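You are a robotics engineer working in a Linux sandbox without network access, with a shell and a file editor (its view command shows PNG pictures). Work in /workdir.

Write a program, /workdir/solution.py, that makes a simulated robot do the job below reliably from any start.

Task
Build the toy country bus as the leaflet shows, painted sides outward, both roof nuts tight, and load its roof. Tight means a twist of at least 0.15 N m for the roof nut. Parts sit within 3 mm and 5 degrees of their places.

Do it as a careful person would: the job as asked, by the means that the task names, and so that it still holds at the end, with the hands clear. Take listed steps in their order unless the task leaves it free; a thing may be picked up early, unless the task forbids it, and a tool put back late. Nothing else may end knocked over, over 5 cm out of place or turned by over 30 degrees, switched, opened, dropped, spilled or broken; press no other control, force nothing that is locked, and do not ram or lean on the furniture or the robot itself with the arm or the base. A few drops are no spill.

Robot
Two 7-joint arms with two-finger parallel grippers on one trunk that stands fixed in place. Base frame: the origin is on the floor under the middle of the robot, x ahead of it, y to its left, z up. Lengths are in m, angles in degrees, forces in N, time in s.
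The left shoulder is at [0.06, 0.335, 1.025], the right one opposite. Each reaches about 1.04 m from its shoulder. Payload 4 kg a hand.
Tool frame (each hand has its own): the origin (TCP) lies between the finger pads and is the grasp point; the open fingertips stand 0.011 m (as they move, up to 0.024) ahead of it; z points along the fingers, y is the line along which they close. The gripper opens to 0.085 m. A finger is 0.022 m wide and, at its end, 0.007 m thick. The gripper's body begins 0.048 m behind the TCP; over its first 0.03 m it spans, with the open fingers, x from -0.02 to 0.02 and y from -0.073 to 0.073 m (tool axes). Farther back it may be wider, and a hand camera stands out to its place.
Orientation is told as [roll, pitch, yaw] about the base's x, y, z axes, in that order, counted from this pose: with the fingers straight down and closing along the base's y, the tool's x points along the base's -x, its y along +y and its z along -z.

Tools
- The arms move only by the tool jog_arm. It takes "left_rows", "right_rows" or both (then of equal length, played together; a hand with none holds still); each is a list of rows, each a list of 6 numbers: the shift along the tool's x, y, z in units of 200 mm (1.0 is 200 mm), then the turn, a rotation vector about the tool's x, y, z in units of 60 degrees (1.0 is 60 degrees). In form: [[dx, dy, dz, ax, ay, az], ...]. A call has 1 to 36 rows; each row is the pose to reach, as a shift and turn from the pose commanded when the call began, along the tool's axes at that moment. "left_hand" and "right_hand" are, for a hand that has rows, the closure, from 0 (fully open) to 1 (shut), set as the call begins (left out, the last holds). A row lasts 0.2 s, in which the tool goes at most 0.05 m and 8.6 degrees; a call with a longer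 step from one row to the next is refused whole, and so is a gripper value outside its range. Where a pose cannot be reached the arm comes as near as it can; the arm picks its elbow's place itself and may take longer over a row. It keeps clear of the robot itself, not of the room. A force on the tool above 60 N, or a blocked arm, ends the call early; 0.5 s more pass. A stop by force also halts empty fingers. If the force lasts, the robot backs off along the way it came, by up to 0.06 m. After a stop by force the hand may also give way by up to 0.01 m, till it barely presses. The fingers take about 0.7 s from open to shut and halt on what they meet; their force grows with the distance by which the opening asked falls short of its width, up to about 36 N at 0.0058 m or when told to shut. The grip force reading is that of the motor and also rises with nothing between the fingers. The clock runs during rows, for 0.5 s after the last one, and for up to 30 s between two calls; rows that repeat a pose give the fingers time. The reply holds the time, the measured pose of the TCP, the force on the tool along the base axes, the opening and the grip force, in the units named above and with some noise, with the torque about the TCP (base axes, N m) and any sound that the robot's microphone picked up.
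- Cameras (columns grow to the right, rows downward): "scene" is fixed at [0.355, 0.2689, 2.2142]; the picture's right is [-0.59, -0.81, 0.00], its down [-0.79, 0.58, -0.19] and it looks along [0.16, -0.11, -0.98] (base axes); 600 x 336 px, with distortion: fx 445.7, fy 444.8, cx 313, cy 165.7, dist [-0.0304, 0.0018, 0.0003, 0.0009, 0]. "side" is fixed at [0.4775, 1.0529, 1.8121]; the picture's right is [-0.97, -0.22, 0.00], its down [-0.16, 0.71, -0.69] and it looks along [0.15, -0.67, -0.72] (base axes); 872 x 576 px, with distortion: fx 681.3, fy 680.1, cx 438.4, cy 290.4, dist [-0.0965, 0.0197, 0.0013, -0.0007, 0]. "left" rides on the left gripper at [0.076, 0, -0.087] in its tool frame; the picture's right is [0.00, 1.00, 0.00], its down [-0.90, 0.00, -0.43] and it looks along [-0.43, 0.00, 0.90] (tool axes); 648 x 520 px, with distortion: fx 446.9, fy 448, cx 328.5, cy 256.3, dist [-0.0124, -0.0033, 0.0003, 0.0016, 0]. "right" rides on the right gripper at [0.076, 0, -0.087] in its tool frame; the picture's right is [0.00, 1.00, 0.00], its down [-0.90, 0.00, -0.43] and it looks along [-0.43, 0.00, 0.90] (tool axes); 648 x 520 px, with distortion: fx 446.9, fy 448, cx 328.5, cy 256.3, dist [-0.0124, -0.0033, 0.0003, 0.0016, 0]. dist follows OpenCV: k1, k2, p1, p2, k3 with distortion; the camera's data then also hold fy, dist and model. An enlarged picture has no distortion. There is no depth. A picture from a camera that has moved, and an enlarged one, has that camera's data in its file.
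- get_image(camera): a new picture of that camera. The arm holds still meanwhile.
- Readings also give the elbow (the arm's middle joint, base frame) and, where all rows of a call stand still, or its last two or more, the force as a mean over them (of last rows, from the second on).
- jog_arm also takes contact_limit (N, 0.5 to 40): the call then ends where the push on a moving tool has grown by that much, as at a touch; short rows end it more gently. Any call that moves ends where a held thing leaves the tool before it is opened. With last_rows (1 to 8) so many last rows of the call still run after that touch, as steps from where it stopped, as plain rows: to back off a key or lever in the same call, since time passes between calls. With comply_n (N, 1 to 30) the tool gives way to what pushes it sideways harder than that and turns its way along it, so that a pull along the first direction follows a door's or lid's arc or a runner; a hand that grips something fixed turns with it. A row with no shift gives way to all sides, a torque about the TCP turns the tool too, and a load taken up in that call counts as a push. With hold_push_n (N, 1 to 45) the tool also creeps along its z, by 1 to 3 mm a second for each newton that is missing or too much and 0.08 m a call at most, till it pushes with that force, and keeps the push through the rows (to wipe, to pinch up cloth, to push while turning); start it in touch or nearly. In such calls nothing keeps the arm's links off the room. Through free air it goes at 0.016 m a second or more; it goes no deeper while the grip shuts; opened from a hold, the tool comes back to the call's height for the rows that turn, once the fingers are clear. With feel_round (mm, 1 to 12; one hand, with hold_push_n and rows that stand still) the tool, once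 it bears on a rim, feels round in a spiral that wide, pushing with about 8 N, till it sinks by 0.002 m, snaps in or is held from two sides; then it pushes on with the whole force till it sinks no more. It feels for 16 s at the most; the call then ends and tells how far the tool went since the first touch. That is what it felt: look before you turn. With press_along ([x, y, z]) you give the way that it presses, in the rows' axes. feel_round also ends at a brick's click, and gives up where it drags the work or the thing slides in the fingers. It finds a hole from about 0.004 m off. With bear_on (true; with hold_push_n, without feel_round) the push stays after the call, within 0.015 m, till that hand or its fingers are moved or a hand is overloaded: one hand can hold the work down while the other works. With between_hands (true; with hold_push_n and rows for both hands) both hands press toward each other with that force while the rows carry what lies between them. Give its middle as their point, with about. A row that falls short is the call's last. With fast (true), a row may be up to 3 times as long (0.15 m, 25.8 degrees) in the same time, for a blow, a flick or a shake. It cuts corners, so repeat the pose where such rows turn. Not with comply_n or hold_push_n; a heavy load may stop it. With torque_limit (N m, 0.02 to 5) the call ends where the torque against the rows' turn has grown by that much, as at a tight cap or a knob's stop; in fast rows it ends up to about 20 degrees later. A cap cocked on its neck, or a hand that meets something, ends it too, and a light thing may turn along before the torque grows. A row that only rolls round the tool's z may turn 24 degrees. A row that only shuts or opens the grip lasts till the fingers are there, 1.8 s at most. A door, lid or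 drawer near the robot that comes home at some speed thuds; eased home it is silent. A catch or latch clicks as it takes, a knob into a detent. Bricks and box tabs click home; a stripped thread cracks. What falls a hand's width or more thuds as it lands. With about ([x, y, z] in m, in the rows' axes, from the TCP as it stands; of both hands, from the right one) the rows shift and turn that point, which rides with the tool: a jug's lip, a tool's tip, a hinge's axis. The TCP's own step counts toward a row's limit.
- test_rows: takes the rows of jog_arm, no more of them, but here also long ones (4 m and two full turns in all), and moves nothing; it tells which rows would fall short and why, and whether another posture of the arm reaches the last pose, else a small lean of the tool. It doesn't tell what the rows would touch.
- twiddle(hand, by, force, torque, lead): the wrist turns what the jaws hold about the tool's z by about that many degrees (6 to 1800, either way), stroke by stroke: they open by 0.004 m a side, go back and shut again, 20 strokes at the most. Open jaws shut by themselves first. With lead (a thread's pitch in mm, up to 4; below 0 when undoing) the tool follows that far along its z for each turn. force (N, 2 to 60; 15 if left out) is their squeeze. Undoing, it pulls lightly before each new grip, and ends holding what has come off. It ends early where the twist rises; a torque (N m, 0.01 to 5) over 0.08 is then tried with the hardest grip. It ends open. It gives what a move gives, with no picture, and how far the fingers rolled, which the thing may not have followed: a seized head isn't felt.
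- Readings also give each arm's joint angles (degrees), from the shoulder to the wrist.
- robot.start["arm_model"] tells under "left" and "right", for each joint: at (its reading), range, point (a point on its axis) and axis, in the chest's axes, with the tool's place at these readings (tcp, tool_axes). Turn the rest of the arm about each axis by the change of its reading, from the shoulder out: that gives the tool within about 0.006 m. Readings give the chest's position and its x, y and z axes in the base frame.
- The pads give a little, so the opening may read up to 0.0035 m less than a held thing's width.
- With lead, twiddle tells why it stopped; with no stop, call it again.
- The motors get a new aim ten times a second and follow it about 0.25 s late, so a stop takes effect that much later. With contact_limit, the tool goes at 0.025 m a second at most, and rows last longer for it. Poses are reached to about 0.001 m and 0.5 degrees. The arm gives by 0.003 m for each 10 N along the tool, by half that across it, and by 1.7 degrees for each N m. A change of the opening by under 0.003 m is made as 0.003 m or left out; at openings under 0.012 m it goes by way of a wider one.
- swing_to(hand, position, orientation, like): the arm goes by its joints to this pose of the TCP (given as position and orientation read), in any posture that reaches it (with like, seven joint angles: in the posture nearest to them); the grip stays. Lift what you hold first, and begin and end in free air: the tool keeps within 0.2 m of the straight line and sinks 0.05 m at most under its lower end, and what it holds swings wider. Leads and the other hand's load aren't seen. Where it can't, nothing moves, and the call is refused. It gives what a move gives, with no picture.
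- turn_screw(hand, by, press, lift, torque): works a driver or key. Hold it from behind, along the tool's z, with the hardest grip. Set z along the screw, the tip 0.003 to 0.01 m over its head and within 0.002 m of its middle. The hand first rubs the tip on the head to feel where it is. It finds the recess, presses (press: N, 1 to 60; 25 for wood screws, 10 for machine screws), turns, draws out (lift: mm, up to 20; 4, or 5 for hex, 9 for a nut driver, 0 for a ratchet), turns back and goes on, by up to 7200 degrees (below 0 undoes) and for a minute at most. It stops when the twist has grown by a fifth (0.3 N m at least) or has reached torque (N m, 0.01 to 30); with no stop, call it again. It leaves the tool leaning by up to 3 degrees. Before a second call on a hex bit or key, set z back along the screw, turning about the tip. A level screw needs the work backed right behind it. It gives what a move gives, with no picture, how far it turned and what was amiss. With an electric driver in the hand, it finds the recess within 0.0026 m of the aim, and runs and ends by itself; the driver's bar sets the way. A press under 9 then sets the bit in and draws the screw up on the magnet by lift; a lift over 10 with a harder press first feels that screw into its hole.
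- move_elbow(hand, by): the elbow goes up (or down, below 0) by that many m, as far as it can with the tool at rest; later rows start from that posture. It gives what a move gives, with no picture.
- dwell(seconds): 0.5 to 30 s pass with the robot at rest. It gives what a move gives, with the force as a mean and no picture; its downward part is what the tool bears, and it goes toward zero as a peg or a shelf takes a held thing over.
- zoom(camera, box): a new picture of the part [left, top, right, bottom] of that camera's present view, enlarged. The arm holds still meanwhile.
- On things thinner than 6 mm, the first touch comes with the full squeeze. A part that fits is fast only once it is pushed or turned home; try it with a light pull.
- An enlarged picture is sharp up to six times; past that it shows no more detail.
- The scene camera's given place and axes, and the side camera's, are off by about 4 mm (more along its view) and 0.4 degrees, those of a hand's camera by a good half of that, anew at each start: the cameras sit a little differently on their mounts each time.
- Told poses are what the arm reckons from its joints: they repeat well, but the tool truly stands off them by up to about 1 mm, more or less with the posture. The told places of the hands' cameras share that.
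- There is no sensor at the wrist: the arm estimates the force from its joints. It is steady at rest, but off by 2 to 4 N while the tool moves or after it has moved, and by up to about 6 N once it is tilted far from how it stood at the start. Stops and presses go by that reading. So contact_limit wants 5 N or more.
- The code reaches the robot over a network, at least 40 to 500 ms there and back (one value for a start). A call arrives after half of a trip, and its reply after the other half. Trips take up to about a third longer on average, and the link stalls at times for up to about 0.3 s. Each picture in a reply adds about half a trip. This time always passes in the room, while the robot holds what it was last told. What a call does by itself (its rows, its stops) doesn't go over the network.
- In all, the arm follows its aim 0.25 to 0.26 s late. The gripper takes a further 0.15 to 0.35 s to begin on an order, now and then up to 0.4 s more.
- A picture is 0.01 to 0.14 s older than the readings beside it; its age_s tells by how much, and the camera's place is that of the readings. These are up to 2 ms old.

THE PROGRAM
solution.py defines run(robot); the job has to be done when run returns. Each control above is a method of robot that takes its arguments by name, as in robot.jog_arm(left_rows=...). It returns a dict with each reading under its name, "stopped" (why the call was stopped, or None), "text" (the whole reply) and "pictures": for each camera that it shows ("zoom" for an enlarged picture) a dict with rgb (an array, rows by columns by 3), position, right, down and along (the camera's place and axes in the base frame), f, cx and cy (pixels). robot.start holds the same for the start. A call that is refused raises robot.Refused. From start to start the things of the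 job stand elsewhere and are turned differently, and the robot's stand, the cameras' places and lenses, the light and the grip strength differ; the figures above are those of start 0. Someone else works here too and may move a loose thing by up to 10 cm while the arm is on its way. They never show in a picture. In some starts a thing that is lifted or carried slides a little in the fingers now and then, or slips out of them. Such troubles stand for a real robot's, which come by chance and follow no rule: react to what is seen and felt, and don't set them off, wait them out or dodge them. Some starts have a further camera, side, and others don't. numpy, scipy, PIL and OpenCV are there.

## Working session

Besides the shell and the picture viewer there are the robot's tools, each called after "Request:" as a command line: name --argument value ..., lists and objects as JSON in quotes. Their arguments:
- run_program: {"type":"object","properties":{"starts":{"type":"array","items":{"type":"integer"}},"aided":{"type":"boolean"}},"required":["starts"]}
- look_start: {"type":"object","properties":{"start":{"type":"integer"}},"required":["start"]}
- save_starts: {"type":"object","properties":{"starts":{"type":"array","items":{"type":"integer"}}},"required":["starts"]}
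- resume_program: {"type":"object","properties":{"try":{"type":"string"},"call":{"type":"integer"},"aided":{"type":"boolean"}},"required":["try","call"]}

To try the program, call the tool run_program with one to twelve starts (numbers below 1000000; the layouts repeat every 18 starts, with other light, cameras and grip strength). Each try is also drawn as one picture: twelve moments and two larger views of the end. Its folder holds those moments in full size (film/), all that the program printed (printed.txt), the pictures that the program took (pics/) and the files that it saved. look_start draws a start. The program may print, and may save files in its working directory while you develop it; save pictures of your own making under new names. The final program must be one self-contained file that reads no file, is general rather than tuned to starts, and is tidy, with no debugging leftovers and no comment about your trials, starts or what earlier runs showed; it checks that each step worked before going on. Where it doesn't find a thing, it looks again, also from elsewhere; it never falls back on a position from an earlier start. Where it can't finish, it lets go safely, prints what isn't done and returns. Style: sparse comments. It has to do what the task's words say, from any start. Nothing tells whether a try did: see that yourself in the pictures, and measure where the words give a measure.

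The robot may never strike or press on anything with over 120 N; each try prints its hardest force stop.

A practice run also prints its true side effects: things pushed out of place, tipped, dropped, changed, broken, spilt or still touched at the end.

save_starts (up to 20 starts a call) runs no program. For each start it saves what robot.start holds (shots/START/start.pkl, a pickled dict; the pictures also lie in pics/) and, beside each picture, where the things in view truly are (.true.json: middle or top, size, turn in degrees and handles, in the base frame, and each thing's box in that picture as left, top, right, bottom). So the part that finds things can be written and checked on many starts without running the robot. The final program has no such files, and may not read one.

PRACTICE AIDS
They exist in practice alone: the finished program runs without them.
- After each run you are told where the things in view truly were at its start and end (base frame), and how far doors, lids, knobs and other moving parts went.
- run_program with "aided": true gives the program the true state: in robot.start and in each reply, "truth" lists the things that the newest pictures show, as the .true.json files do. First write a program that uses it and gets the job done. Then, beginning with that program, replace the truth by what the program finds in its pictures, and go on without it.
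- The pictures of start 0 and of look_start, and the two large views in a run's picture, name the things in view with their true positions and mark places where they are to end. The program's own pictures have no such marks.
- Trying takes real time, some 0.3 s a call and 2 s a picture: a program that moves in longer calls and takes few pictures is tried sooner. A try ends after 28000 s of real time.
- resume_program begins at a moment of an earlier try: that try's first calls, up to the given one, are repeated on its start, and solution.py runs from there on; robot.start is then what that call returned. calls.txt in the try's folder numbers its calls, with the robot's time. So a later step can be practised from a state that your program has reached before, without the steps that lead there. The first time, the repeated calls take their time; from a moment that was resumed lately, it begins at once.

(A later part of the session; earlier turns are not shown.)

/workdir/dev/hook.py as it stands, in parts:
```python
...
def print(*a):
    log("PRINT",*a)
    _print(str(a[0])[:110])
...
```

Request:
run_program --starts '[533,534,535,536,537,538,539]'

```text
start 533: the program ran to its end; ended at 1508 s after 653 calls; force stops 0; side effects: none; picture: runs/045_start533/film.png
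truly, at the start (base frame, m): bus chassis middle [0.755, 0.089, 0.769], turned -91.0 degrees; radiator grille middle [0.606, 0.548, 0.761], turned -98.0 degrees; bus bonnet middle [0.634, 0.206, 0.76], turned -82.0 degrees; windscreen frame middle [0.597, 0.443, 0.792], turned -90.0 degrees; bus tailboard middle [0.622, 0.4, 0.792], turned -86.0 degrees; green bus seat middle [0.599, -0.091, 0.765], turned -75.0 degrees; orange bus seat middle [0.593, -0.232, 0.765], turned -93.0 degrees; purple bus seat middle [0.598, -0.174, 0.765], turned -94.0 degrees; teal bus seat middle [0.584, -0.295, 0.765], turned -102.0 degrees; bus side board middle [0.551, 0.119, 0.751], turned -90.0 degrees; bus side board middle [0.599, 0.053, 0.751], turned -85.0 degrees; bus roof middle [0.759, 0.438, 0.751], turned -86.0 degrees; roof crest middle [0.623, 0.293, 0.751], turned -115.0 degrees; bus ladder middle [0.609, -0.378, 0.792], turned -74.0 degrees; toy coffee sack middle [0.694, -0.174, 0.755], turned -79.0 degrees; toy orange load middle [0.692, -0.277, 0.754], turned -91.0 degrees
truly, at the end (base frame, m): bus chassis middle [0.62, -0.028, 0.769], turned -90.0 degrees; radiator grille middle [0.619, 0.136, 0.811], turned -90.0 degrees; bus bonnet middle [0.619, 0.094, 0.81], turned -91.0 degrees; windscreen frame middle [0.619, 0.055, 0.842], turned -90.0 degrees; bus tailboard middle [0.62, -0.15, 0.842], turned -90.0 degrees; green bus seat middle [0.619, 0.018, 0.815], turned -90.0 degrees; orange bus seat middle [0.619, -0.024, 0.815], turned -90.0 degrees; purple bus seat middle [0.62, -0.066, 0.815], turned -90.0 degrees; teal bus seat middle [0.62, -0.108, 0.815], turned -89.0 degrees; bus side board middle [0.665, -0.047, 0.801], turned 90.0 degrees; bus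 side board middle [0.575, -0.047, 0.801], turned -90.0 degrees; bus roof middle [0.619, -0.039, 0.889], turned -89.0 degrees; roof crest middle [0.617, 0.083, 0.898], turned -89.0 degrees; bus ladder middle [0.647, -0.183, 0.842], turned -90.0 degrees; toy coffee sack middle [0.597, 0.006, 0.902], turned -89.0 degrees; toy orange load middle [0.641, 0.007, 0.901], turned -89.0 degrees
Trouble: the board is not where it was.
The bus is built and loaded.

start 534: the program ran to its end; ended at 3183 s after 1073 calls; force stops 0; side effects: none; picture: runs/045_start534/film.png
truly, at the start (base frame, m): bus chassis middle [0.744, 0.073, 0.769], turned -89.0 degrees; radiator grille middle [0.591, 0.492, 0.761], turned -67.0 degrees; bus bonnet middle [0.592, 0.236, 0.76], turned -72.0 degrees; windscreen frame middle [0.589, 0.412, 0.792], turned -85.0 degrees; bus tailboard middle [0.625, 0.36, 0.792], turned -107.0 degrees; green bus seat middle [0.592, -0.079, 0.765], turned -118.0 degrees; orange bus seat middle [0.602, -0.225, 0.765], turned -91.0 degrees; purple bus seat middle [0.607, -0.158, 0.765], turned -107.0 degrees; teal bus seat middle [0.592, -0.293, 0.765], turned -64.0 degrees; bus side board middle [0.576, 0.085, 0.751], turned -79.0 degrees; bus side board middle [0.637, 0.061, 0.751], turned -96.0 degrees; bus roof middle [0.763, 0.455, 0.751], turned -87.0 degrees; roof crest middle [0.589, 0.306, 0.751], turned -89.0 degrees; bus ladder middle [0.583, -0.376, 0.792], turned -83.0 degrees; toy coffee sack middle [0.694, -0.139, 0.755], turned -77.0 degrees; toy orange load middle [0.704, -0.224, 0.754], turned -116.0 degrees
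truly, at the end (base frame, m): bus chassis middle [0.619, -0.028, 0.769], turned -90.0 degrees; radiator grille middle [0.62, 0.137, 0.811], turned -90.0 degrees; bus bonnet middle [0.62, 0.095, 0.81], turned -92.0 degrees; windscreen frame middle [0.62, 0.056, 0.842], turned -90.0 degrees; bus tailboard middle [0.618, -0.149, 0.842], turned -91.0 degrees; green bus seat middle [0.619, 0.019, 0.815], turned -90.0 degrees; orange bus seat middle [0.618, -0.024, 0.815], turned -90.0 degrees; purple bus seat middle [0.618, -0.065, 0.815], turned -90.0 degrees; teal bus seat middle [0.618, -0.108, 0.815], turned -91.0 degrees; bus side board middle [0.664, -0.046, 0.801], turned 89.0 degrees; bus side board middle [0.571, -0.046, 0.806], turned -90.0 degrees; bus roof middle [0.763, 0.455, 0.751], turned -87.0 degrees; roof crest middle [0.589, 0.296, 0.751], turned -89.0 degrees; bus ladder middle [0.583, -0.376, 0.792], turned -83.0 degrees; toy coffee sack middle [0.615, -0.28, 0.755], turned -94.0 degrees; toy orange load middle [0.704, -0.224, 0.754], turned -116.0 degrees
Trouble: the left arm was stopped: stopped in row 3 (left hand): the held thing left the tool; the commanded pose is now the measured one.
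Trouble: the left arm was stopped: stopped in row 3 (left hand): the held thing left the tool; the commanded pose is now the measured one.
Trouble: the left arm was stopped: stopped in row 1 (left hand): the held thing left the tool; the commanded pose is now the measured one.
Trouble: the board does not sit in its place.
Trouble: the hand had no room to grasp the board.
Trouble: the hand had no room to grasp the board.
Trouble: the hand had no room to grasp the board.
Trouble: the hand had no room to grasp the board.
Trouble: the hand had no room to grasp the board.
Trouble: the hand had no room to grasp the board.
Trouble: the hand had no room to grasp the board.
Trouble: the hand had no room to grasp the board.
Trouble: the hand had no room to grasp the board.
Trouble: the hand had no room to grasp the board.
Trouble: the hand had no room to grasp the board.
Trouble: the hand had no room to grasp the board.
Not done. Still to be fitted: board, roof, nut, nut, ladder, crest, wheel, churn, suitcase, oranges, sack.

start 535: the program ran to its end; ended at 1420 s after 688 calls; force stops 0; side effects: none; picture: runs/045_start535/film.png
truly, at the start (base frame, m): bus chassis middle [0.779, 0.06, 0.769], turned -83.0 degrees; radiator grille middle [0.657, 0.516, 0.761], turned -87.0 degrees; bus bonnet middle [0.609, 0.212, 0.76], turned -91.0 degrees; windscreen frame middle [0.664, 0.454, 0.792], turned -69.0 degrees; bus tailboard middle [0.651, 0.355, 0.792], turned -69.0 degrees; green bus seat middle [0.584, -0.069, 0.765], turned -83.0 degrees; orange bus seat middle [0.612, -0.211, 0.765], turned -108.0 degrees; purple bus seat middle [0.59, -0.14, 0.765], turned -93.0 degrees; teal bus seat middle [0.579, -0.277, 0.765], turned -106.0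 degrees; bus side board middle [0.55, 0.064, 0.751], turned -91.0 degrees; bus side board middle [0.668, 0.108, 0.751], turned -90.0 degrees; bus roof middle [0.83, 0.43, 0.751], turned -70.0 degrees; roof crest middle [0.611, 0.285, 0.751], turned -106.0 degrees; bus ladder middle [0.626, -0.339, 0.792], turned -113.0 degrees; toy coffee sack middle [0.655, -0.082, 0.755], turned -90.0 degrees; toy orange load middle [0.695, -0.229, 0.754], turned -82.0 degrees
truly, at the end (base frame, m): bus chassis middle [0.622, -0.028, 0.769], turned -90.0 degrees; radiator grille middle [0.621, 0.136, 0.811], turned -89.0 degrees; bus bonnet middle [0.621, 0.094, 0.81], turned -91.0 degrees; windscreen frame middle [0.621, 0.056, 0.842], turned -90.0 degrees; bus tailboard middle [0.623, -0.15, 0.842], turned -90.0 degrees; green bus seat middle [0.622, 0.018, 0.815], turned -90.0 degrees; orange bus seat middle [0.622, -0.024, 0.815], turned -90.0 degrees; purple bus seat middle [0.623, -0.066, 0.815], turned -90.0 degrees; teal bus seat middle [0.623, -0.108, 0.815], turned -89.0 degrees; bus side board middle [0.667, -0.046, 0.801], turned 91.0 degrees; bus side board middle [0.577, -0.047, 0.801], turned -90.0 degrees; bus roof middle [0.622, -0.039, 0.889], turned -89.0 degrees; roof crest middle [0.62, 0.082, 0.898], turned -89.0 degrees; bus ladder middle [0.649, -0.183, 0.842], turned -90.0 degrees; toy coffee sack middle [0.599, 0.006, 0.902], turned -89.0 degrees; toy orange load middle [0.643, 0.007, 0.901], turned -89.0 degrees
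The bus is built and loaded.

start 536: the program ran to its end; ended at 1596 s after 670 calls; force stops 0; side effects: none; picture: runs/045_start536/film.png
truly, at the start (base frame, m): bus chassis middle [0.754, 0.075, 0.769], turned -88.0 degrees; radiator grille middle [0.594, 0.547, 0.761], turned -115.0 degrees; bus bonnet middle [0.568, 0.222, 0.76], turned -85.0 degrees; windscreen frame middle [0.622, 0.458, 0.792], turned -76.0 degrees; bus tailboard middle [0.63, 0.368, 0.792], turned -75.0 degrees; green bus seat middle [0.624, -0.1, 0.765], turned -78.0 degrees; orange bus seat middle [0.602, -0.225, 0.765], turned -84.0 degrees; purple bus seat middle [0.615, -0.164, 0.765], turned -76.0 degrees; teal bus seat middle [0.589, -0.294, 0.765], turned -119.0 degrees; bus side board middle [0.584, 0.039, 0.751], turned -93.0 degrees; bus side board middle [0.63, 0.08, 0.751], turned -82.0 degrees; bus roof middle [0.767, 0.426, 0.751], turned -91.0 degrees; roof crest middle [0.623, 0.29, 0.751], turned -91.0 degrees; bus ladder middle [0.624, -0.397, 0.792], turned -107.0 degrees; toy coffee sack middle [0.714, -0.158, 0.755], turned -96.0 degrees; toy orange load middle [0.701, -0.245, 0.754], turned -112.0 degrees
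truly, at the end (base frame, m): bus chassis middle [0.618, -0.026, 0.769], turned -89.0 degrees; radiator grille middle [0.616, 0.138, 0.811], turned -89.0 degrees; bus bonnet middle [0.616, 0.097, 0.81], turned -89.0 degrees; windscreen frame middle [0.616, 0.056, 0.842], turned -90.0 degrees; bus tailboard middle [0.62, -0.148, 0.842], turned -90.0 degrees; green bus seat middle [0.618, 0.02, 0.815], turned -89.0 degrees; orange bus seat middle [0.618, -0.023, 0.815], turned -89.0 degrees; purple bus seat middle [0.619, -0.064, 0.815], turned -89.0 degrees; teal bus seat middle [0.619, -0.106, 0.815], turned -89.0 degrees; bus side board middle [0.573, -0.045, 0.801], turned -89.0 degrees; bus side board middle [0.663, -0.044, 0.801], turned 91.0 degrees; bus roof middle [0.619, -0.037, 0.889], turned -89.0 degrees; roof crest middle [0.617, 0.084, 0.898], turned -89.0 degrees; bus ladder middle [0.646, -0.181, 0.842], turned -89.0 degrees; toy coffee sack middle [0.596, 0.008, 0.902], turned -89.0 degrees; toy orange load middle [0.64, 0.009, 0.901], turned -89.0 degrees
The bus is built and loaded.

start 537: the program ran to its end; ended at 1696 s after 692 calls; force stops 0; side effects: none; picture: runs/045_start537/film.png
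truly, at the start (base frame, m): bus chassis middle [0.78, 0.058, 0.769], turned -87.0 degrees; radiator grille middle [0.658, 0.57, 0.761], turned -106.0 degrees; bus bonnet middle [0.636, 0.246, 0.76], turned -87.0 degrees; windscreen frame middle [0.613, 0.447, 0.792], turned -111.0 degrees; bus tailboard middle [0.629, 0.386, 0.792], turned -91.0 degrees; green bus seat middle [0.64, -0.085, 0.765], turned -71.0 degrees; orange bus seat middle [0.578, -0.238, 0.765], turned -91.0 degrees; purple bus seat middle [0.586, -0.174, 0.765], turned -109.0 degrees; teal bus seat middle [0.611, -0.299, 0.765], turned -90.0 degrees; bus side board middle [0.562, 0.024, 0.751], turned -95.0 degrees; bus side board middle [0.648, 0.075, 0.751], turned -88.0 degrees; bus roof middle [0.787, 0.436, 0.751], turned -85.0 degrees; roof crest middle [0.593, 0.325, 0.751], turned -105.0 degrees; bus ladder middle [0.666, -0.367, 0.792], turned -87.0 degrees; toy coffee sack middle [0.693, -0.17, 0.755], turned -85.0 degrees; toy orange load middle [0.717, -0.237, 0.754], turned -86.0 degrees
truly, at the end (base frame, m): bus chassis middle [0.618, -0.026, 0.769], turned -90.0 degrees; radiator grille middle [0.618, 0.138, 0.811], turned -90.0 degrees; bus bonnet middle [0.618, 0.097, 0.81], turned -91.0 degrees; windscreen frame middle [0.618, 0.057, 0.842], turned -90.0 degrees; bus tailboard middle [0.619, -0.148, 0.842], turned -91.0 degrees; green bus seat middle [0.618, 0.02, 0.815], turned -90.0 degrees; orange bus seat middle [0.618, -0.022, 0.815], turned -90.0 degrees; purple bus seat middle [0.619, -0.064, 0.815], turned -90.0 degrees; teal bus seat middle [0.618, -0.106, 0.815], turned -90.0 degrees; bus side board middle [0.663, -0.044, 0.801], turned 90.0 degrees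; bus side board middle [0.574, -0.045, 0.801], turned -90.0 degrees; bus roof middle [0.618, -0.037, 0.889], turned -89.0 degrees; roof crest middle [0.617, 0.084, 0.898], turned -89.0 degrees; bus ladder middle [0.645, -0.181, 0.842], turned -90.0 degrees; toy coffee sack middle [0.596, 0.008, 0.902], turned -89.0 degrees; toy orange load middle [0.64, 0.008, 0.901], turned -89.0 degrees
Trouble: the left arm was stopped: stopped in row 3 (left hand): the held thing left the tool; the commanded pose is now the measured one.
Trouble: the left arm was stopped: stopped in row 3 (left hand): the held thing left the tool; the commanded pose is now the measured one.
The bus is built and loaded.

start 538: the program ran to its end; ended at 1472 s after 631 calls; force stops 0; side effects: none; picture: runs/045_start538/film.png
truly, at the start (base frame, m): bus chassis middle [0.74, 0.09, 0.769], turned -86.0 degrees; radiator grille middle [0.606, 0.546, 0.761], turned -72.0 degrees; bus bonnet middle [0.6, 0.248, 0.76], turned -103.0 degrees; windscreen frame middle [0.593, 0.444, 0.792], turned -97.0 degrees; bus tailboard middle [0.614, 0.363, 0.792], turned -116.0 degrees; green bus seat middle [0.594, -0.075, 0.765], turned -85.0 degrees; orange bus seat middle [0.63, -0.225, 0.765], turned -99.0 degrees; purple bus seat middle [0.585, -0.171, 0.765], turned -95.0 degrees; teal bus seat middle [0.58, -0.301, 0.765], turned -81.0 degrees; bus side board middle [0.58, 0.098, 0.751], turned -83.0 degrees; bus side board middle [0.629, 0.066, 0.751], turned -89.0 degrees; bus roof middle [0.777, 0.418, 0.751], turned -78.0 degrees; roof crest middle [0.601, 0.309, 0.751], turned -88.0 degrees; bus ladder middle [0.578, -0.365, 0.792], turned -58.0 degrees; toy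 coffee sack middle [0.71, -0.145, 0.755], turned -80.0 degrees; toy orange load middle [0.7, -0.223, 0.754], turned -89.0 degrees
truly, at the end (base frame, m): bus chassis middle [0.618, -0.027, 0.769], turned -89.0 degrees; radiator grille middle [0.616, 0.137, 0.811], turned -89.0 degrees; bus bonnet middle [0.617, 0.096, 0.81], turned -88.0 degrees; windscreen frame middle [0.617, 0.056, 0.842], turned -90.0 degrees; bus tailboard middle [0.62, -0.149, 0.842], turned -90.0 degrees; green bus seat middle [0.618, 0.019, 0.815], turned -89.0 degrees; orange bus seat middle [0.618, -0.023, 0.815], turned -89.0 degrees; purple bus seat middle [0.619, -0.065, 0.815], turned -89.0 degrees; teal bus seat middle [0.62, -0.107, 0.815], turned -89.0 degrees; bus side board middle [0.574, -0.046, 0.801], turned -89.0 degrees; bus side board middle [0.664, -0.045, 0.801], turned 91.0 degrees; bus roof middle [0.619, -0.038, 0.889], turned -89.0 degrees; roof crest middle [0.617, 0.083, 0.898], turned -89.0 degrees; bus ladder middle [0.647, -0.182, 0.842], turned -89.0 degrees; toy coffee sack middle [0.596, 0.007, 0.902], turned -90.0 degrees; toy orange load middle [0.64, 0.008, 0.901], turned -89.0 degrees
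The bus is built and loaded.

start 539: the program ran to its end; ended at 1376 s after 663 calls; force stops 0; side effects: none; picture: runs/045_start539/film.png
truly, at the start (base frame, m): bus chassis middle [0.727, 0.08, 0.769], turned -91.0 degrees; radiator grille middle [0.599, 0.547, 0.761], turned -104.0 degrees; bus bonnet middle [0.578, 0.204, 0.76], turned -73.0 degrees; windscreen frame middle [0.613, 0.445, 0.792], turned -104.0 degrees; bus tailboard middle [0.604, 0.362, 0.792], turned -89.0 degrees; green bus seat middle [0.594, -0.094, 0.765], turned -96.0 degrees; orange bus seat middle [0.629, -0.23, 0.765], turned -109.0 degrees; purple bus seat middle [0.591, -0.164, 0.765], turned -90.0 degrees; teal bus seat middle [0.622, -0.294, 0.765], turned -91.0 degrees; bus side board middle [0.565, 0.06, 0.751], turned -90.0 degrees; bus side board middle [0.619, 0.032, 0.751], turned -97.0 degrees; bus roof middle [0.74, 0.403, 0.751], turned -90.0 degrees; roof crest middle [0.613, 0.288, 0.751], turned -98.0 degrees; bus ladder middle [0.581, -0.392, 0.792], turned -70.0 degrees; toy coffee sack middle [0.721, -0.133, 0.755], turned -83.0 degrees; toy orange load middle [0.72, -0.221, 0.754], turned -95.0 degrees
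truly, at the end (base frame, m): bus chassis middle [0.62, -0.026, 0.769], turned -90.0 degrees; radiator grille middle [0.619, 0.139, 0.811], turned -90.0 degrees; bus bonnet middle [0.619, 0.097, 0.81], turned -91.0 degrees; windscreen frame middle [0.619, 0.057, 0.842], turned -90.0 degrees; bus tailboard middle [0.621, -0.147, 0.842], turned -90.0 degrees; green bus seat middle [0.619, 0.02, 0.815], turned -90.0 degrees; orange bus seat middle [0.62, -0.022, 0.815], turned -90.0 degrees; purple bus seat middle [0.62, -0.064, 0.815], turned -90.0 degrees; teal bus seat middle [0.621, -0.106, 0.815], turned -90.0 degrees; bus side board middle [0.665, -0.044, 0.801], turned 90.0 degrees; bus side board middle [0.575, -0.044, 0.801], turned -90.0 degrees; bus roof middle [0.62, -0.037, 0.889], turned -89.0 degrees; roof crest middle [0.618, 0.085, 0.898], turned -89.0 degrees; bus ladder middle [0.647, -0.181, 0.842], turned -89.0 degrees; toy coffee sack middle [0.598, 0.008, 0.902], turned -89.0 degrees; toy orange load middle [0.642, 0.009, 0.901], turned -89.0 degrees
The bus is built and loaded.
```

```bash
cd /workdir; cat > dev/mont.py <<'E'
import sys,glob,cv2,numpy as np
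d,a,b,out=sys.argv[1],int(sys.argv[2]),int(sys.argv[3]),sys.argv[4]
w=int(sys.argv[5]) if len(sys.argv)>5 else 260
n=1820//w
num=lambda f:int(f.split('/')[-1].split('_')[0])
fs=[f for f in sorted(glob.glob(d+'/pics/*.png'),key=num) if a<=num(f)<=b]
ims=[]
for f in fs:
    im=cv2.resize(cv2.imread(f),(w,w*4//5)); cv2.putText(im,f.split('/')[-1][:-4],(3,16),0,0.55,(0,0,255),2); ims.append(im)
while len(ims)%n: ims.append(np.zeros_like(ims[0]))
cv2.imwrite(out,np.vstack([np.hstack(ims[i:i+n]) for i in range(0,len(ims),n)]))
print(len(fs))
E
awk '{printf "%s:%s:%s ", $1,$2,substr($4,1,3)} END{print ""}' runs/045_start534/calls.txt | tr ' ' '\n' | sed -n 380,620p | tr '\n' ' '; echo; ls runs/045_start534/pics | grep png | sort -n | sed -n 120,240p | tr '\n' ' '; ls dev
```

```text
380:771.9:get 381:772.8:jog 382:773.6:jog 383:775.0:jog 384:776.4:jog 385:778.0:jog 386:780.6:jog 387:782.7:jog 388:782.7:get 389:784.0:jog 390:784.8:jog 391:784.9:get 392:786.0:jog 393:787.8:jog 394:787.8:get 395:789.3:jog 396:790.1:jog 397:790.1:get 398:791.4:jog 399:795.7:jog 400:795.8:get 401:800.2:jog 402:801.7:jog 403:801.7:get 404:802.8:jog 405:803.6:jog 406:805.3:jog 407:807.1:jog 408:808.6:jog 409:810.8:jog 410:812.1:jog 411:812.1:get 412:813.4:jog 413:814.2:jog 414:814.3:get 415:815.4:jog 416:817.1:jog 417:817.2:get 418:818.9:jog 419:819.7:jog 420:819.7:get 421:820.9:jog 422:822.8:jog 423:822.9:get 424:829.2:jog 425:833.4:jog 426:835.0:jog 427:835.1:get 428:836.2:jog 429:836.9:jog 430:838.3:jog 431:840.2:jog 432:841.0:jog 433:843.1:jog 434:844.6:jog 435:844.6:get 436:845.5:jog 437:847.1:jog 438:848.2:jog 439:849.4:jog 440:849.5:get 441:851.4:jog 442:855.1:jog 443:858.3:jog 444:859.2:jog 445:859.3:get 446:860.9:jog 447:861.6:jog 448:863.4:jog 449:864.5:jog 450:867.8:jog 451:869.4:jog 452:870.4:jog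 453:870.5:get 454:872.4:jog 455:875.6:jog 456:876.9:jog 457:877.0:get 458:878.6:jog 459:879.3:jog 460:880.5:jog 461:881.8:jog 462:884.0:jog 463:889.7:jog 464:891.0:jog 465:891.9:jog 466:891.9:get 467:893.1:jog 468:896.8:jog 469:896.8:get 470:897.9:jog 471:898.6:jog 472:899.9:jog 473:900.6:jog 474:901.8:jog 475:903.1:jog 476:903.9:jog 477:905.2:jog 478:906.0:jog 479:906.0:get 480:907.4:jog 481:909.9:jog 482:910.0:get 483:912.0:jog 484:917.7:jog 485:920.6:jog 486:922.0:jog 487:922.0:get 488:923.7:jog 489:924.5:jog 490:925.6:jog 491:926.7:jog 492:928.2:jog 493:930.9:jog 494:931.8:jog 495:931.9:get 496:933.1:jog 497:936.8:jog 498:936.9:get 499:938.0:jog 500:938.7:jog 501:940.1:jog 502:940.9:jog 503:942.0:jog 504:943.3:jog 505:944.1:jog 506:945.2:jog 507:946.0:jog 508:946.0:get 509:947.3:jog 510:948.8:jog 511:948.9:get 512:951.9:jog 513:951.9:get 514:957.0:jog 515:957.7:jog 516:957.8:get 517:962.9:jog 518:963.6:jog 519:967.4:jog 520:967.4:get 521:994.4:jog 522:994.4:get 523:997.4:jog 524:997.5:get 525:1001.9:jog 526:1002.0:get 527:1007.1:jog 528:1009.0:jog 529:1009.1:get 530:1023.2:jog 531:1029.5:jog 532:1029.6:get 533:1033.7:jog 534:1033.8:get 535:1035.4:jog 536:1035.5:get 537:1037.9:jog 538:1037.9:get 539:1040.8:jog 540:1045.3:jog 541:1045.3:get 542:1050.5:jog 543:1050.6:get 544:1052.8:jog 545:1052.8:get 546:1054.4:jog 547:1054.5:get 548:1088.0:jog 549:1088.1:get 550:1090.9:jog 551:1091.0:get 552:1095.6:jog 553:1095.7:get 554:1100.7:jog 555:1102.7:jog 556:1102.7:get 557:1120.8:jog 558:1120.8:get 559:1125.5:jog 560:1125.5:get 561:1150.9:jog 562:1150.9:get 563:1153.4:jog 564:1153.4:get 565:1158.5:jog 566:1158.5:get 567:1163.6:jog 568:1166.0:jog 569:1166.0:get 570:1192.8:jog 571:1192.9:get 572:1195.9:jog 573:1196.0:get 574:1200.4:jog 575:1200.5:get 576:1205.5:jog 577:1207.5:jog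 578:1207.5:get 579:1221.0:jog 580:1227.3:jog 581:1227.3:get 582:1231.1:jog 583:1231.2:get 584:1232.8:jog 585:1232.9:get 586:1235.3:jog 587:1235.3:get 588:1237.6:jog 589:1242.0:jog 590:1242.0:get 591:1247.2:jog 592:1247.3:get 593:1249.5:jog 594:1249.5:get 595:1251.1:jog 596:1251.2:get 597:1284.7:jog 598:1284.8:get 599:1288.6:jog 600:1288.6:get 601:1293.2:jog 602:1293.3:get 603:1298.4:jog 604:1300.3:jog 605:1300.4:get 606:1321.0:jog 607:1321.0:get 608:1325.5:jog 609:1325.5:get 610:1348.8:jog 611:1348.9:get 612:1351.3:jog 613:1351.4:get 614:1356.2:jog 615:1356.3:get 616:1361.4:jog 617:1363.7:jog 618:1363.8:get 619:1391.4:jog 620:1391.5:get 
460_left.png 463_left.png 468_right.png 476_right.png 481_right.png 486_left.png 494_left.png 498_left.png 508_left.png 511_left.png 521_left.png 524_left.png 529_left.png 538_left.png 541_left.png 551_left.png 554_left.png 556_left.png 559_left.png 563_right.png 566_right.png 568_right.png 570_right.png 573_right.png 576_left.png 578_left.png 580_left.png 582_left.png 585_right.png 588_right.png 590_right.png 592_right.png 594_right.png 596_right.png 598_right.png 601_right.png 604_right.png 606_right.png 608_right.png 610_right.png 612_right.png 615_right.png 618_right.png 620_right.png 622_right.png 625_right.png 628_left.png 630_left.png 632_left.png 634_left.png 637_right.png 639_right.png 641_right.png 643_right.png 646_right.png 648_right.png 650_right.png 653_right.png 655_right.png 657_right.png 659_right.png 661_right.png 664_right.png 667_right.png 669_right.png 671_right.png 673_right.png 676_right.png 679_left.png 681_left.png 684_left.png 686_left.png 689_right.png 691_right.png 693_right.png 695_right.png 697_right.png 699_right.png 701_right.png 704_right.png 707_right.png 709_right.png 711_right.png 714_right.png 716_right.png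 718_right.png 720_right.png 723_right.png 726_left.png 728_left.png 730_left.png 733_left.png 736_right.png 738_right.png 740_right.png 742_right.png 744_right.png 746_right.png 748_right.png 751_right.png 753_right.png 756_right.png 758_right.png 760_right.png 762_right.png 765_right.png 767_right.png 769_right.png 771_right.png 774_right.png 778_left.png 780_left.png 782_left.png 784_left.png 787_right.png 789_right.png 791_right.png 793_right.png 795_right.png 797_right.png 799_right.png base.py
build.sh
bundle.py
calib.py
d1.py
d10.py
d2.py
d3.py
d4.py
d5.py
d6.py
d7.py
d8.py
d9.py
dry.py
dry2.py
dryall.sh
e1.py
e10.py
e11.py
e12.py
e13.py
e14.py
e15.py
e16.py
e17.py
e18.py
e2.py
e3.py
e4.py
e5.py
e6.py
e7.py
e8.py
e9.py
ed.py
far.py
found1.pkl
found10.pkl
found13.pkl
found17.pkl
found2.pkl
found3.pkl
found6.pkl
found7.pkl
grect.py
h1.py
h2.py
h3.py
h4.py
h5.py
h6.py
h7.py
held.py
hook.py
lastviews.py
lg.sh
lib.py
m1.py
m2.py
m3.py
m4.py
mont.py
mosaic.py
near.py
ortho.py
ps.py
rect.py
rp.py
sh.py
sheet.py
src_028
src_037
src_039
st.py
t1.py
t10.py
t11.py
t12.py
t2.py
t3.py
t4.py
t5.py
t6.py
t7.py
t8.py
t9.py
top.py
```

View /workdir/runs/045_start534/film.png

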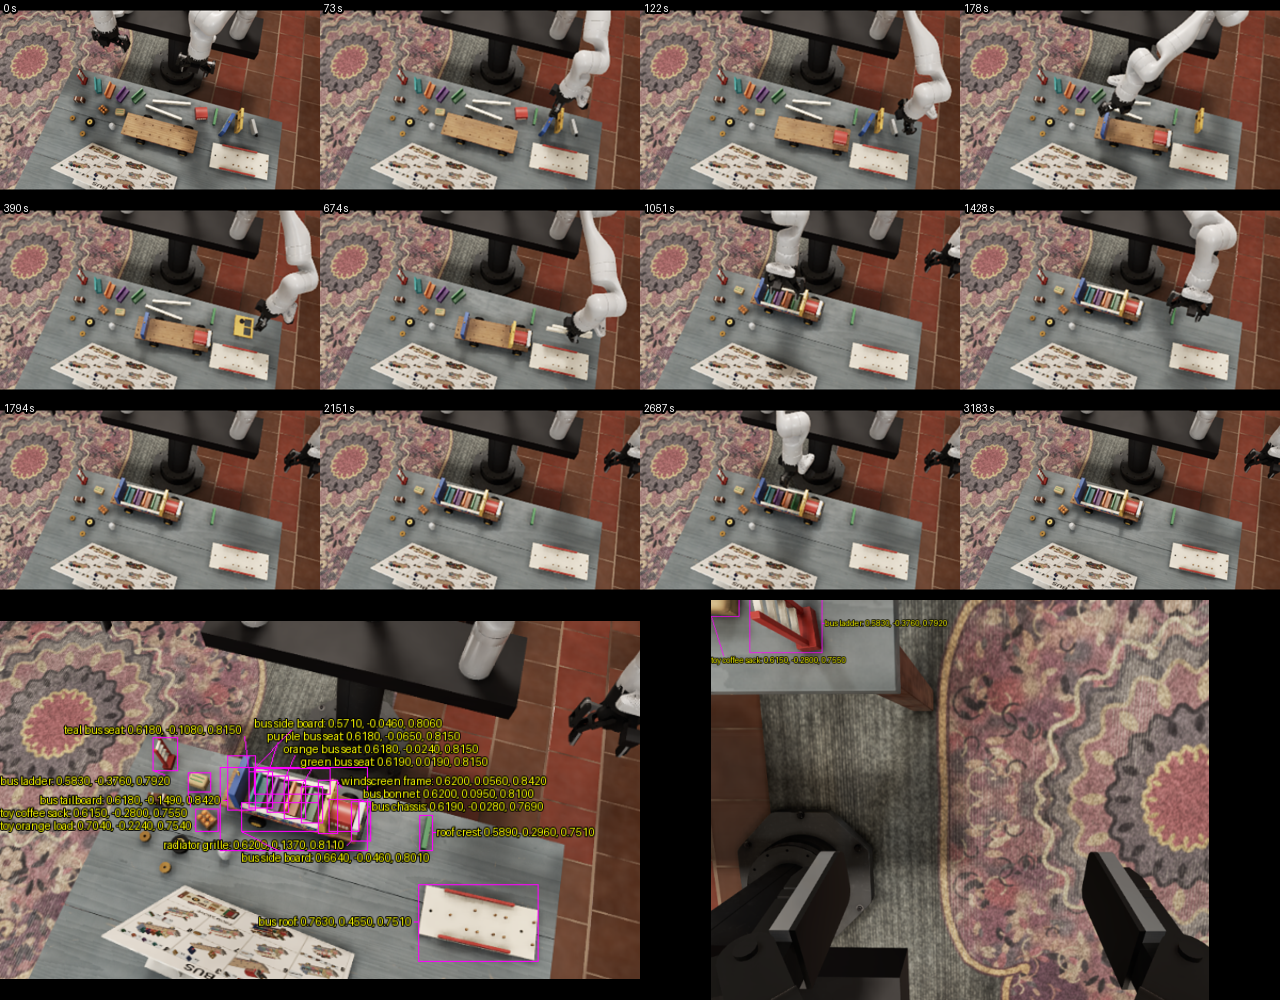

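```bash
cd /workdir; cat src/p6_plan.py; cat src/p2_models.py
```

```text
# ---------------------------------------------------------------- room for the hand, and ways to grasp

MARGINS = np.array([1, 2, 3, 5, 8, 12]) * MM
CANTS = (-26, -20, -14, -8, 8, 14, 20, 26)
Plan = collections.namedtuple('Plan', 'merit arm start goal grasp width opening')


class Relief:
    """The height of all that stands on the table, in 1 mm cells, widened by each of the margins."""

    def __init__(self, placed, table):
        self.corner = table[:2, 3] - (0.45, 0.65)
        height = np.full((900, 1300), table[2, 3], np.float32)
        for shape, T in placed:
            for solid in shape.body:
                cells = self.cells(apply(T, solid.points))
                (i, j), (k, m) = cells.min(0), cells.max(0) + 1
                places = np.stack(np.mgrid[i:k, j:m], -1) * MM + self.corner
                normals = solid.planes[:, :3] @ T[:3, :3].T
                rate = np.where(np.abs(normals[:, 2]) < 1e-6, 1e-6, normals[:, 2])
                levels = (normals @ T[:3, 3] - solid.planes[:, 3] - places @ normals[:, :2].T) / rate
                top, bottom = levels[..., rate > 0].min(-1), levels[..., rate < 0].max(-1)
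                height[i:k, j:m] = np.maximum(height[i:k, j:m], np.where(top >= bottom, top, 0))
        self.maps = []
        for margin, step in zip(MARGINS, np.diff(MARGINS, prepend=0)):
            size = 2 * round(step / MM) + 1
            height = cv2.dilate(height, cv2.getStructuringElement(cv2.MORPH_ELLIPSE, (size, size)))
            self.maps.append(height + np.float32(0.5 * MM + 0.4 * margin))

    def cells(self, points):
        return np.clip(np.rint((points[..., :2] - self.corner) / MM).astype(np.int32), 0, (899, 1299))

    def distances(self):
        bare = self.maps[0] < self.maps[0].min() + MM
        return cv2.distanceTransform(bare.astype(np.uint8), cv2.DIST_L2, 5) * MM

    def clearance(self, points):
        """The level distance from a cloud of points to the nearest thing."""
        cells = self.cells(points)
        return self.distances[cells[..., 0], cells[..., 1]].min(-1)

    def lift(self, points, grade=-1):
        """How far a cloud of points must rise to keep that margin; below zero it may sink."""
        cells = self.cells(points)
        return (self.maps[grade][cells[..., 0], cells[..., 1]] - points[..., 2]).max(-1)


@functools.lru_cache(None)
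def hand_cloud(millimetres):
    """Points on the fingers, and on the rest of the hand, in the tool frame."""
    solids = gripper(millimetres).body
    return (np.vstack([solid.sample(4 * MM) for solid in solids[:4]]),
            np.vstack([solid.sample((9 if solid.radius < 0.1 else 20) * MM) for solid in solids[4:]]))


def hand_lift(relief, opening, axes, places, grade):
    """How far the hand, turned so and put at each of the places, must rise to keep a margin."""
    fingers, rest = hand_cloud(round(min(opening, WIDE) / MM))
    return np.maximum(relief.lift(places[:, None] + fingers @ axes.T, grade),
                      relief.lift(places[:, None] + rest @ axes.T, min(grade + 2, len(MARGINS) - 1)))


@functools.lru_cache(None)
def faces(shape):
    """Pairs of opposite faces that the pads can take: axis, middle, width, and a 1 mm map of them.

    The map reads 1 where both pads bear, and far below zero where something stands in their way."""
    spans = {(axis, *np.round([solid.points[:, axis].min(), solid.points[:, axis].max()], 4))
             for solid in shape.body if solid.radius > min(15 * MM, 0.9 * shape.radius) or solid.paint == 'brass'
             for axis in range(3)}
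    spans |= {(axis, -high, high) for axis, low, high in spans if (axis, -high, -low) in spans}
    found = []
    for axis, low, high in sorted(spans):
        if 5.5 * MM < high - low < 76 * MM:
            plane = np.delete(np.arange(3), axis)
            corner, end = shape.points.min(0)[plane] - 1.5 * MM, shape.points.max(0)[plane] + 2 * MM
            grid = np.stack(np.meshgrid(*map(np.arange, corner, end, (MM, MM)), indexing='ij'), -1)
            inside = [shape.holds(np.insert(grid, axis, level, -1))
                      for level in (low + 0.6 * MM, high - 0.6 * MM, low - 0.8 * MM, high + 0.8 * MM)]
            bearing = (inside[0] & inside[1]) - 1000.0 * (inside[2] | inside[3])
            if (bearing > 0).sum() > 30:
                found.append((axis, (low + high) / 2, high - low, corner, bearing))
    return found


@functools.lru_cache(50)
def holds(shape, up, leans):
    """Ways to hold a shape whose up is given: width, tool axes, TCP places and their merits, in its frame."""
    up, found = unit(up), []
    for axis, middle, width, corner, bearing in faces(shape):
        closing = np.eye(3)[axis]
        if abs(closing @ up) > 0.72 or (shape.is_round and axis == 0):
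            continue
        plane = np.delete(np.arange(3), axis)
        rise = unit(up - closing * (closing @ up))
        side = np.cross(closing, rise)
        patch = np.insert(corner + np.argwhere(bearing > 0) * MM, axis, middle, 1)
        top, tip = (patch @ rise).max(), fingertip(width)
        centre = np.clip(shape.middle @ side, (patch @ side).min(), (patch @ side).max())
        along = centre + np.r_[-85:-30:10, -25:26:2.5, 35:90:10] * MM
        along = along[(along > (patch @ side).min() - 25 * MM) & (along < (patch @ side).max() + 25 * MM)]
        u, v = np.meshgrid(along, top + np.arange(-10 * MM, tip, MM), indexing='ij')
        places = closing * middle + u.reshape(-1, 1) * side + v.reshape(-1, 1) * rise
        s, t = np.mgrid[-10:11:2, 1:37:2].reshape(2, -1) * MM
        for lean in np.radians(leans):
            ahead = side * np.sin(lean) - rise * np.cos(lean)
            across = np.cross(closing, ahead)
            pad = places[:, None] + s[:, None] * across + (tip - t)[:, None] * ahead
            cells = np.clip(np.rint((pad[..., plane] - corner) / MM).astype(int), 0, np.array(bearing.shape) - 1)
            touch = bearing[cells[..., 0], cells[..., 1]]
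            area = 4 * np.where(touch > 0, t < 30 * MM, touch).sum(1)
            good = (area > 30) & ((touch > 0) @ t > 3.3 * MM * (touch > 0).sum(1))
            if good.any():
                share = np.maximum(touch[good], 0) / np.maximum(touch[good], 0).sum(1, keepdims=True)
                arm = np.einsum('ij,ijk->ik', share, pad[good]) - shape.middle
                merit = (4 * np.sqrt(np.minimum(area[good], 300) / 300) - 0.08 * np.abs(arm @ side) / MM
                         - 0.01 * np.abs(arm @ rise) / MM - 0.1 * np.maximum(share @ t / MM - 16, 0)
                         - 1.5 * lean ** 2 - 4 * (closing @ up) ** 2)
                if shape.is_round and axis == 1:
                    aside = np.abs((places[good] - shape.middle) @ across) / MM
                    merit -= 0.3 * np.maximum(aside - 4, 0) if lean else 100 * (aside > 1)
                found += [(width, np.c_[sign * across, sign * closing, ahead], places[good], merit) for sign in (1, -1)]
    return sorted(found, key=lambda hold: -hold[3].max())


def room(relief, T, axes, places, openings):
    """For each TCP place on a part at T, the number of margins that the hand keeps there."""
    places = apply(T, places)
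    _, first, column = np.unique(relief.cells(places) @ (1300, 1), return_index=True, return_inverse=True)
    kept = np.zeros(len(places), int)
    for grade, opening in enumerate(openings):
        floor = places[first, 2] + hand_lift(relief, opening, T[:3, :3] @ axes, places[first], grade)
        kept += (kept == grade) & (places[:, 2] >= floor[column])
        if kept.max() <= grade:
            break
    return kept


def strain(rise):
    """The cost of leaning the hand, from the upward part of its z axis."""
    lean = np.arccos(np.clip(-rise, -1, 1))
    return 1.5 * lean ** 2 + 10 * max(lean - 0.95, 0) ** 2


def dread(arm, tool, failures):
    """The cost of a hand pose like those of grasps that have failed; one failure may be chance."""
    return 2 * max(sum(max(1 - gap(tool, T)[1] / 60, 0) for other, T in failures if other is arm) - 1, 0)


def canted(starts, grasp, width):
    """The poses that a part takes when pads that are tipped against its faces shut on it."""
    pads = grasp @ frame((0, 0, fingertip(width) - 7 * MM))
    return [(T @ pads @ turn('x', angle) @ inv(pads), cost + 6 + abs(angle) / 10) for T, cost in starts for angle in CANTS]


def best_plan(arms, shape, lying, goals, before, after, failures=(), leans=range(-60, 61, 5), cant=False):
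    """The best way to take a part from one of the poses that it lies in to one of the goals, or None.

    Both are (pose, cost) pairs. before and after are the reliefs at the two ends."""
    worth = np.array([-np.inf, -3.0, -1.2, -0.5, 0.0])
    up, play = lying[0][0][2, :3], (10 if cant else 2) * MM
    best = Plan(-20, *[None] * 6)
    for width, axes, places, merit in holds(shape, tuple(up.round(2)), leans):
        if merit.max() < best.merit:
            break
        level = [(T, cost + max(strain(T[2, :3] @ axes[:, 2]) - strain(up @ axes[:, 2]), 0))
                 for T, cost in goals if T[2, :3] @ axes[:, 2] < -0.15 and abs(T[2, :3] @ axes[:, 1]) < 0.2]
        openings = [width + 2 * margin + play for margin in MARGINS[:4] if width + 2 * margin <= WIDE]
        sample, rooms = frame(places[merit.argmax()], axes), {}
        starts = canted(lying, sample, width) if cant else lying
        ends = [(starts, before, openings), (level, after, [width + 4.5 * MM] * 4)]
        for arm in arms if level else ():
            total, picks = merit, []
            for end, (poses, relief, widths) in enumerate(ends):
                values = np.full((len(poses), len(places)), -np.inf)
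                for k, (T, cost) in enumerate(poses):
                    tool = T @ sample
                    slack = arm.ease(tool)
                    if slack > -15 * MM:
                        if (end, k) not in rooms:
                            rooms[end, k] = room(relief, T, axes, places, widths)
                        low_view = max(66 * MM - tool[2, :3] @ CAMERA[:3, 3], 0) / (20 * MM)
                        sight_line = np.linspace(apply(T, (0, 0, 15 * MM)), (tool @ CAMERA)[:3, 3], 30)
                        risk = relief.lift(sight_line, 0) > 0 if end else dread(arm, tool, failures)
                        values[k] = worth[rooms[end, k]] - cost - low_view - risk + min(slack - 25 * MM, 0) / (25 * MM)
                total, picks = total + values.max(0), picks + [values.argmax(0)]
                if total.max() < best.merit:
                    break
            else:
                for n in np.argsort(-total)[:12]:
                    grasp, start, goal = frame(places[n], axes), starts[picks[0][n]][0], level[picks[1][n]][0]
                    if total[n] > best.merit and min(arm.ease(start @ grasp), arm.ease(goal @ grasp)) > 0:
                        best = Plan(total[n], arm, start, goal, grasp, width, min(WIDE, openings[rooms[0, picks[0][n]][n] - 1]))
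    return best if best.arm else None


SEAT_X = dict(green=-45.5, orange=-3.5, purple=38.5, teal=80.5)
SCREEN_X, TAIL_X, BOARD_X, BOARD_Y = -84.5, 122.5, 19.0, 45.0
DECK_PEGS = ([(-158.6, -20), (-158.6, 20), (-135.6, 0), (-108.6, 0), (155.5, 14), (155.5, 38)]
             + [(x, y) for x in (SCREEN_X, TAIL_X) for y in (-30, 30)]
             + [(x, y) for x in SEAT_X.values() for y in (-22, 22)]
             + [(BOARD_X + x, y) for x in (-74.5, 74.5) for y in (-BOARD_Y, BOARD_Y)])
ROOF_PEGS = [(-122, -25), (-122, 25), (-58, 22), (-34, 22), (-58, -22), (-34, -22),
             (2, 24), (26, 24), (12, -22), (66, 0)]
ROOF_HOLES, ROOF_TOP = (-96.7, 110.3), 8.5


# The leaflet's steps: each part with what it stands on and its place there (mm, degrees).
STEPS = [('bonnet', 'chassis', (-122.1, 0, 0, 0)), ('grille', 'chassis', (-158.6, 0, 0, 0)),
         ('tailboard', 'chassis', (TAIL_X, 0, 0, 0)), ('windscreen', 'chassis', (SCREEN_X, 0, 0, 0)),
         *[(f'{paint} seat', 'chassis', (x, 0, 0, 0)) for paint, x in SEAT_X.items()],
         ('board', 'chassis', (BOARD_X, BOARD_Y, 0, 180)), ('board', 'chassis', (BOARD_X, -BOARD_Y, 0, 0)),
         ('roof', 'chassis', (SCREEN_X - ROOF_HOLES[0], 0, 88, 0)),
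         *[('nut', 'roof', (x, 0, ROOF_TOP, 0)) for x in ROOF_HOLES],
         ('ladder', 'chassis', (155.5, 26, 0, 0)), ('crest', 'roof', (-122.2, 0, ROOF_TOP, 0)),
         ('wheel', 'roof', (66.2, 0, ROOF_TOP, 0)), ('churn', 'roof', (12.1, -22, ROOF_TOP, 0)),
         ('suitcase', 'roof', (14.1, 24, ROOF_TOP, 0)), ('oranges', 'roof', (-46, 22, ROOF_TOP, 0)),
         ('sack', 'roof', (-46, -22, ROOF_TOP, 0))]
LOCKED_IN = [k for k, (kind, _, _) in enumerate(STEPS) if kind.split()[-1] in ('tailboard', 'windscreen', 'seat', 'board', 'nut')]
HOLES = {'board': (74.5, 0, 0), 'crest': (0, 25, 0)}
ALIKE_BOTH_WAYS = ('bonnet', 'ladder', 'suitcase', 'oranges', 'sack')


def seat(paint):
    return Shape([box(13, 37, (0, 19.7), paint), box((5, 13), 37, (19.7, 49.5), paint, 2.0)])


def make_shapes():
    arch = [(28, 28), (24.2, 35.2), (14, 39.3), (0, 40.5)]
    shapes = {
        'chassis': Shape(
            [box((-167.2, 168.2), 52, (-11.5, 0), 'wood'), box((-160, 150), 35, (-30, -12), 'black')]
            + [lathe((x, -28), [(s * 55.5, 19.5), (s * 58, 22), (s * 66, 22), (s * 68, 19.5)], 'black', axis=1, sides=24)
               for x in (-123, 74.5) for s in (-1, 1)]
            + [peg(x, y, 0) for x, y in DECK_PEGS], spacing=3.0),
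        'bonnet': Shape([box(28, 28, (0, 28), 'red'), Solid([(x, s * y, z) for x in (-27.7, 27.7) for s in (-1, 1) for y, z in arch], 'red')]),
        'grille': Shape([box(7, 34, (0, 42), 'grey'), box((-17, -7), 44.7, (0.7, 9.5), 'black', 1.5)]
                        + [lathe((y, 28.5), [(-8.7, 6), (-7, 6)], 'yellow', axis=0) for y in (-23.5, 23.5)]),
        'windscreen': Shape(
            [box(8, 50, (0, 44), 'yellow'), box(6, 50, (78, 88), 'yellow', 1.0), stud(88),
             lathe((-22, 32), [(8, 12), (12, 12)], 'black', axis=0)]
            + [box(5, y, (44, 78), 'yellow', 1.0) for y in ((-50, -40), (40, 50))] + [box(4.5, 3, (44, 78), 'yellow', 1.0)],
            mark='black'),
        'tailboard': Shape([box(8, 50, (0, 88), 'blue'), stud(88),
                            box((8, 8.05), 44, (8, 80), 'not blue', decal=(1, 0, 0))], mark='not blue'),
        'board': Shape([box(93.5, 6, (0, 22), 'cream'),
                        box(92, (-6.05, -6), (1, 21), 'not cream', decal=(0, -1, 0))], mark='not cream'),
        'roof': Shape(
            [box((-130, 129.4), 56, (0, ROOF_TOP), 'cream')] + [box((-72.7, 86.7), y, (ROOF_TOP, 22.6), 'red', 1.0) for y in ((-55.7, -49.6), (49.6, 55.7))]
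            + [peg(x, y, ROOF_TOP) for x, y in ROOF_PEGS] + [disc((x, 0), ROOF_TOP, 3.7, 'black') for x in ROOF_HOLES], spacing=3.0),
        'nut': Shape([lathe((0, 0), [(2.5, 13), (12, 13)], 'brass', sides=12), lathe((0, 0), [(0, 7), (2.5, 7)], 'black'),
                      disc((0, 0), 12, 3.4, 'black')], is_round=True),
        'ladder': Shape([box(11, 20, (0, 11.5), 'red')]
                        + [box(4, y, (10.5, 103.3), 'red', 0.8) for y in ((-19, -13), (13, 19))]
                        + [box(3, 14, (z - 2.5, z + 2.5), 'cream', 1.0) for z in (30.5, 52, 73.2, 94.5)]),
        'crest': Shape([box(6, 42, (0, 22), 'green'),
                        box((-6.05, -6), 40, (2, 20), 'not green', decal=(-1, 0, 0))], mark='not green'),
        'wheel': Shape([lathe((0, 0), [(0, 22), (14, 22)], 'black', sides=24),
                        disc((0, 0), 14, 12.6, 'yellow'), disc((0, 0), 14.05, 3.5, 'black')], is_round=True),
        'churn': Shape([lathe((0, 0), [(0, 13.6), (28.5, 13.6), (32.5, 12.6), (37, 9)], 'grey', sides=20),
                        lathe((0, 0), [(32, 9.3), (42.9, 9.3)], 'grey', sides=20)], is_round=True),
        'suitcase': Shape([box(23.6, 9.8, (0, 34), 'brown')]
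                          + [box(x, 10.3, (2, 34.4), 'cream') for x in ((-16, -12), (12, 16))]),
        'oranges': Shape([box(21, 16, (0, 21.2), 'peg')]
                         + [lathe((x, y), [(22, 6.2), (24.9, 5.5), (27.1, 3.5), (28.2, 0.6)], 'orange', sides=12)
                            for x in (-13, 0, 13) for y in (-7, 7)]),
        'sack': Shape([box(21, 14, (0, 13), 'tan'), box(24.3, 17, (11.3, 30.5), 'tan', 8.0)]
                      + [box(17, y, (31, 31.05), 'green', decal=(0, 0, 1)) for y in ((-6.5, -3.5), (3.5, 6.5))]),
        'table': Shape([box(350, 550, (-30, 0), 'table')], spacing=8.0),
        'leaflet': Shape([Solid([(x, y, z) for x in (-210, 210) for y, z in ((0, 0), (0, 5), (148, 262), (151, 260))], 'paper'),
                          box(210, (5, 190), (0, 3))], spacing=6.0),
    }
    shapes.update({f'{paint} seat': seat(paint) for paint in SEAT_X})
    return shapes


SHAPES = make_shapes()
```

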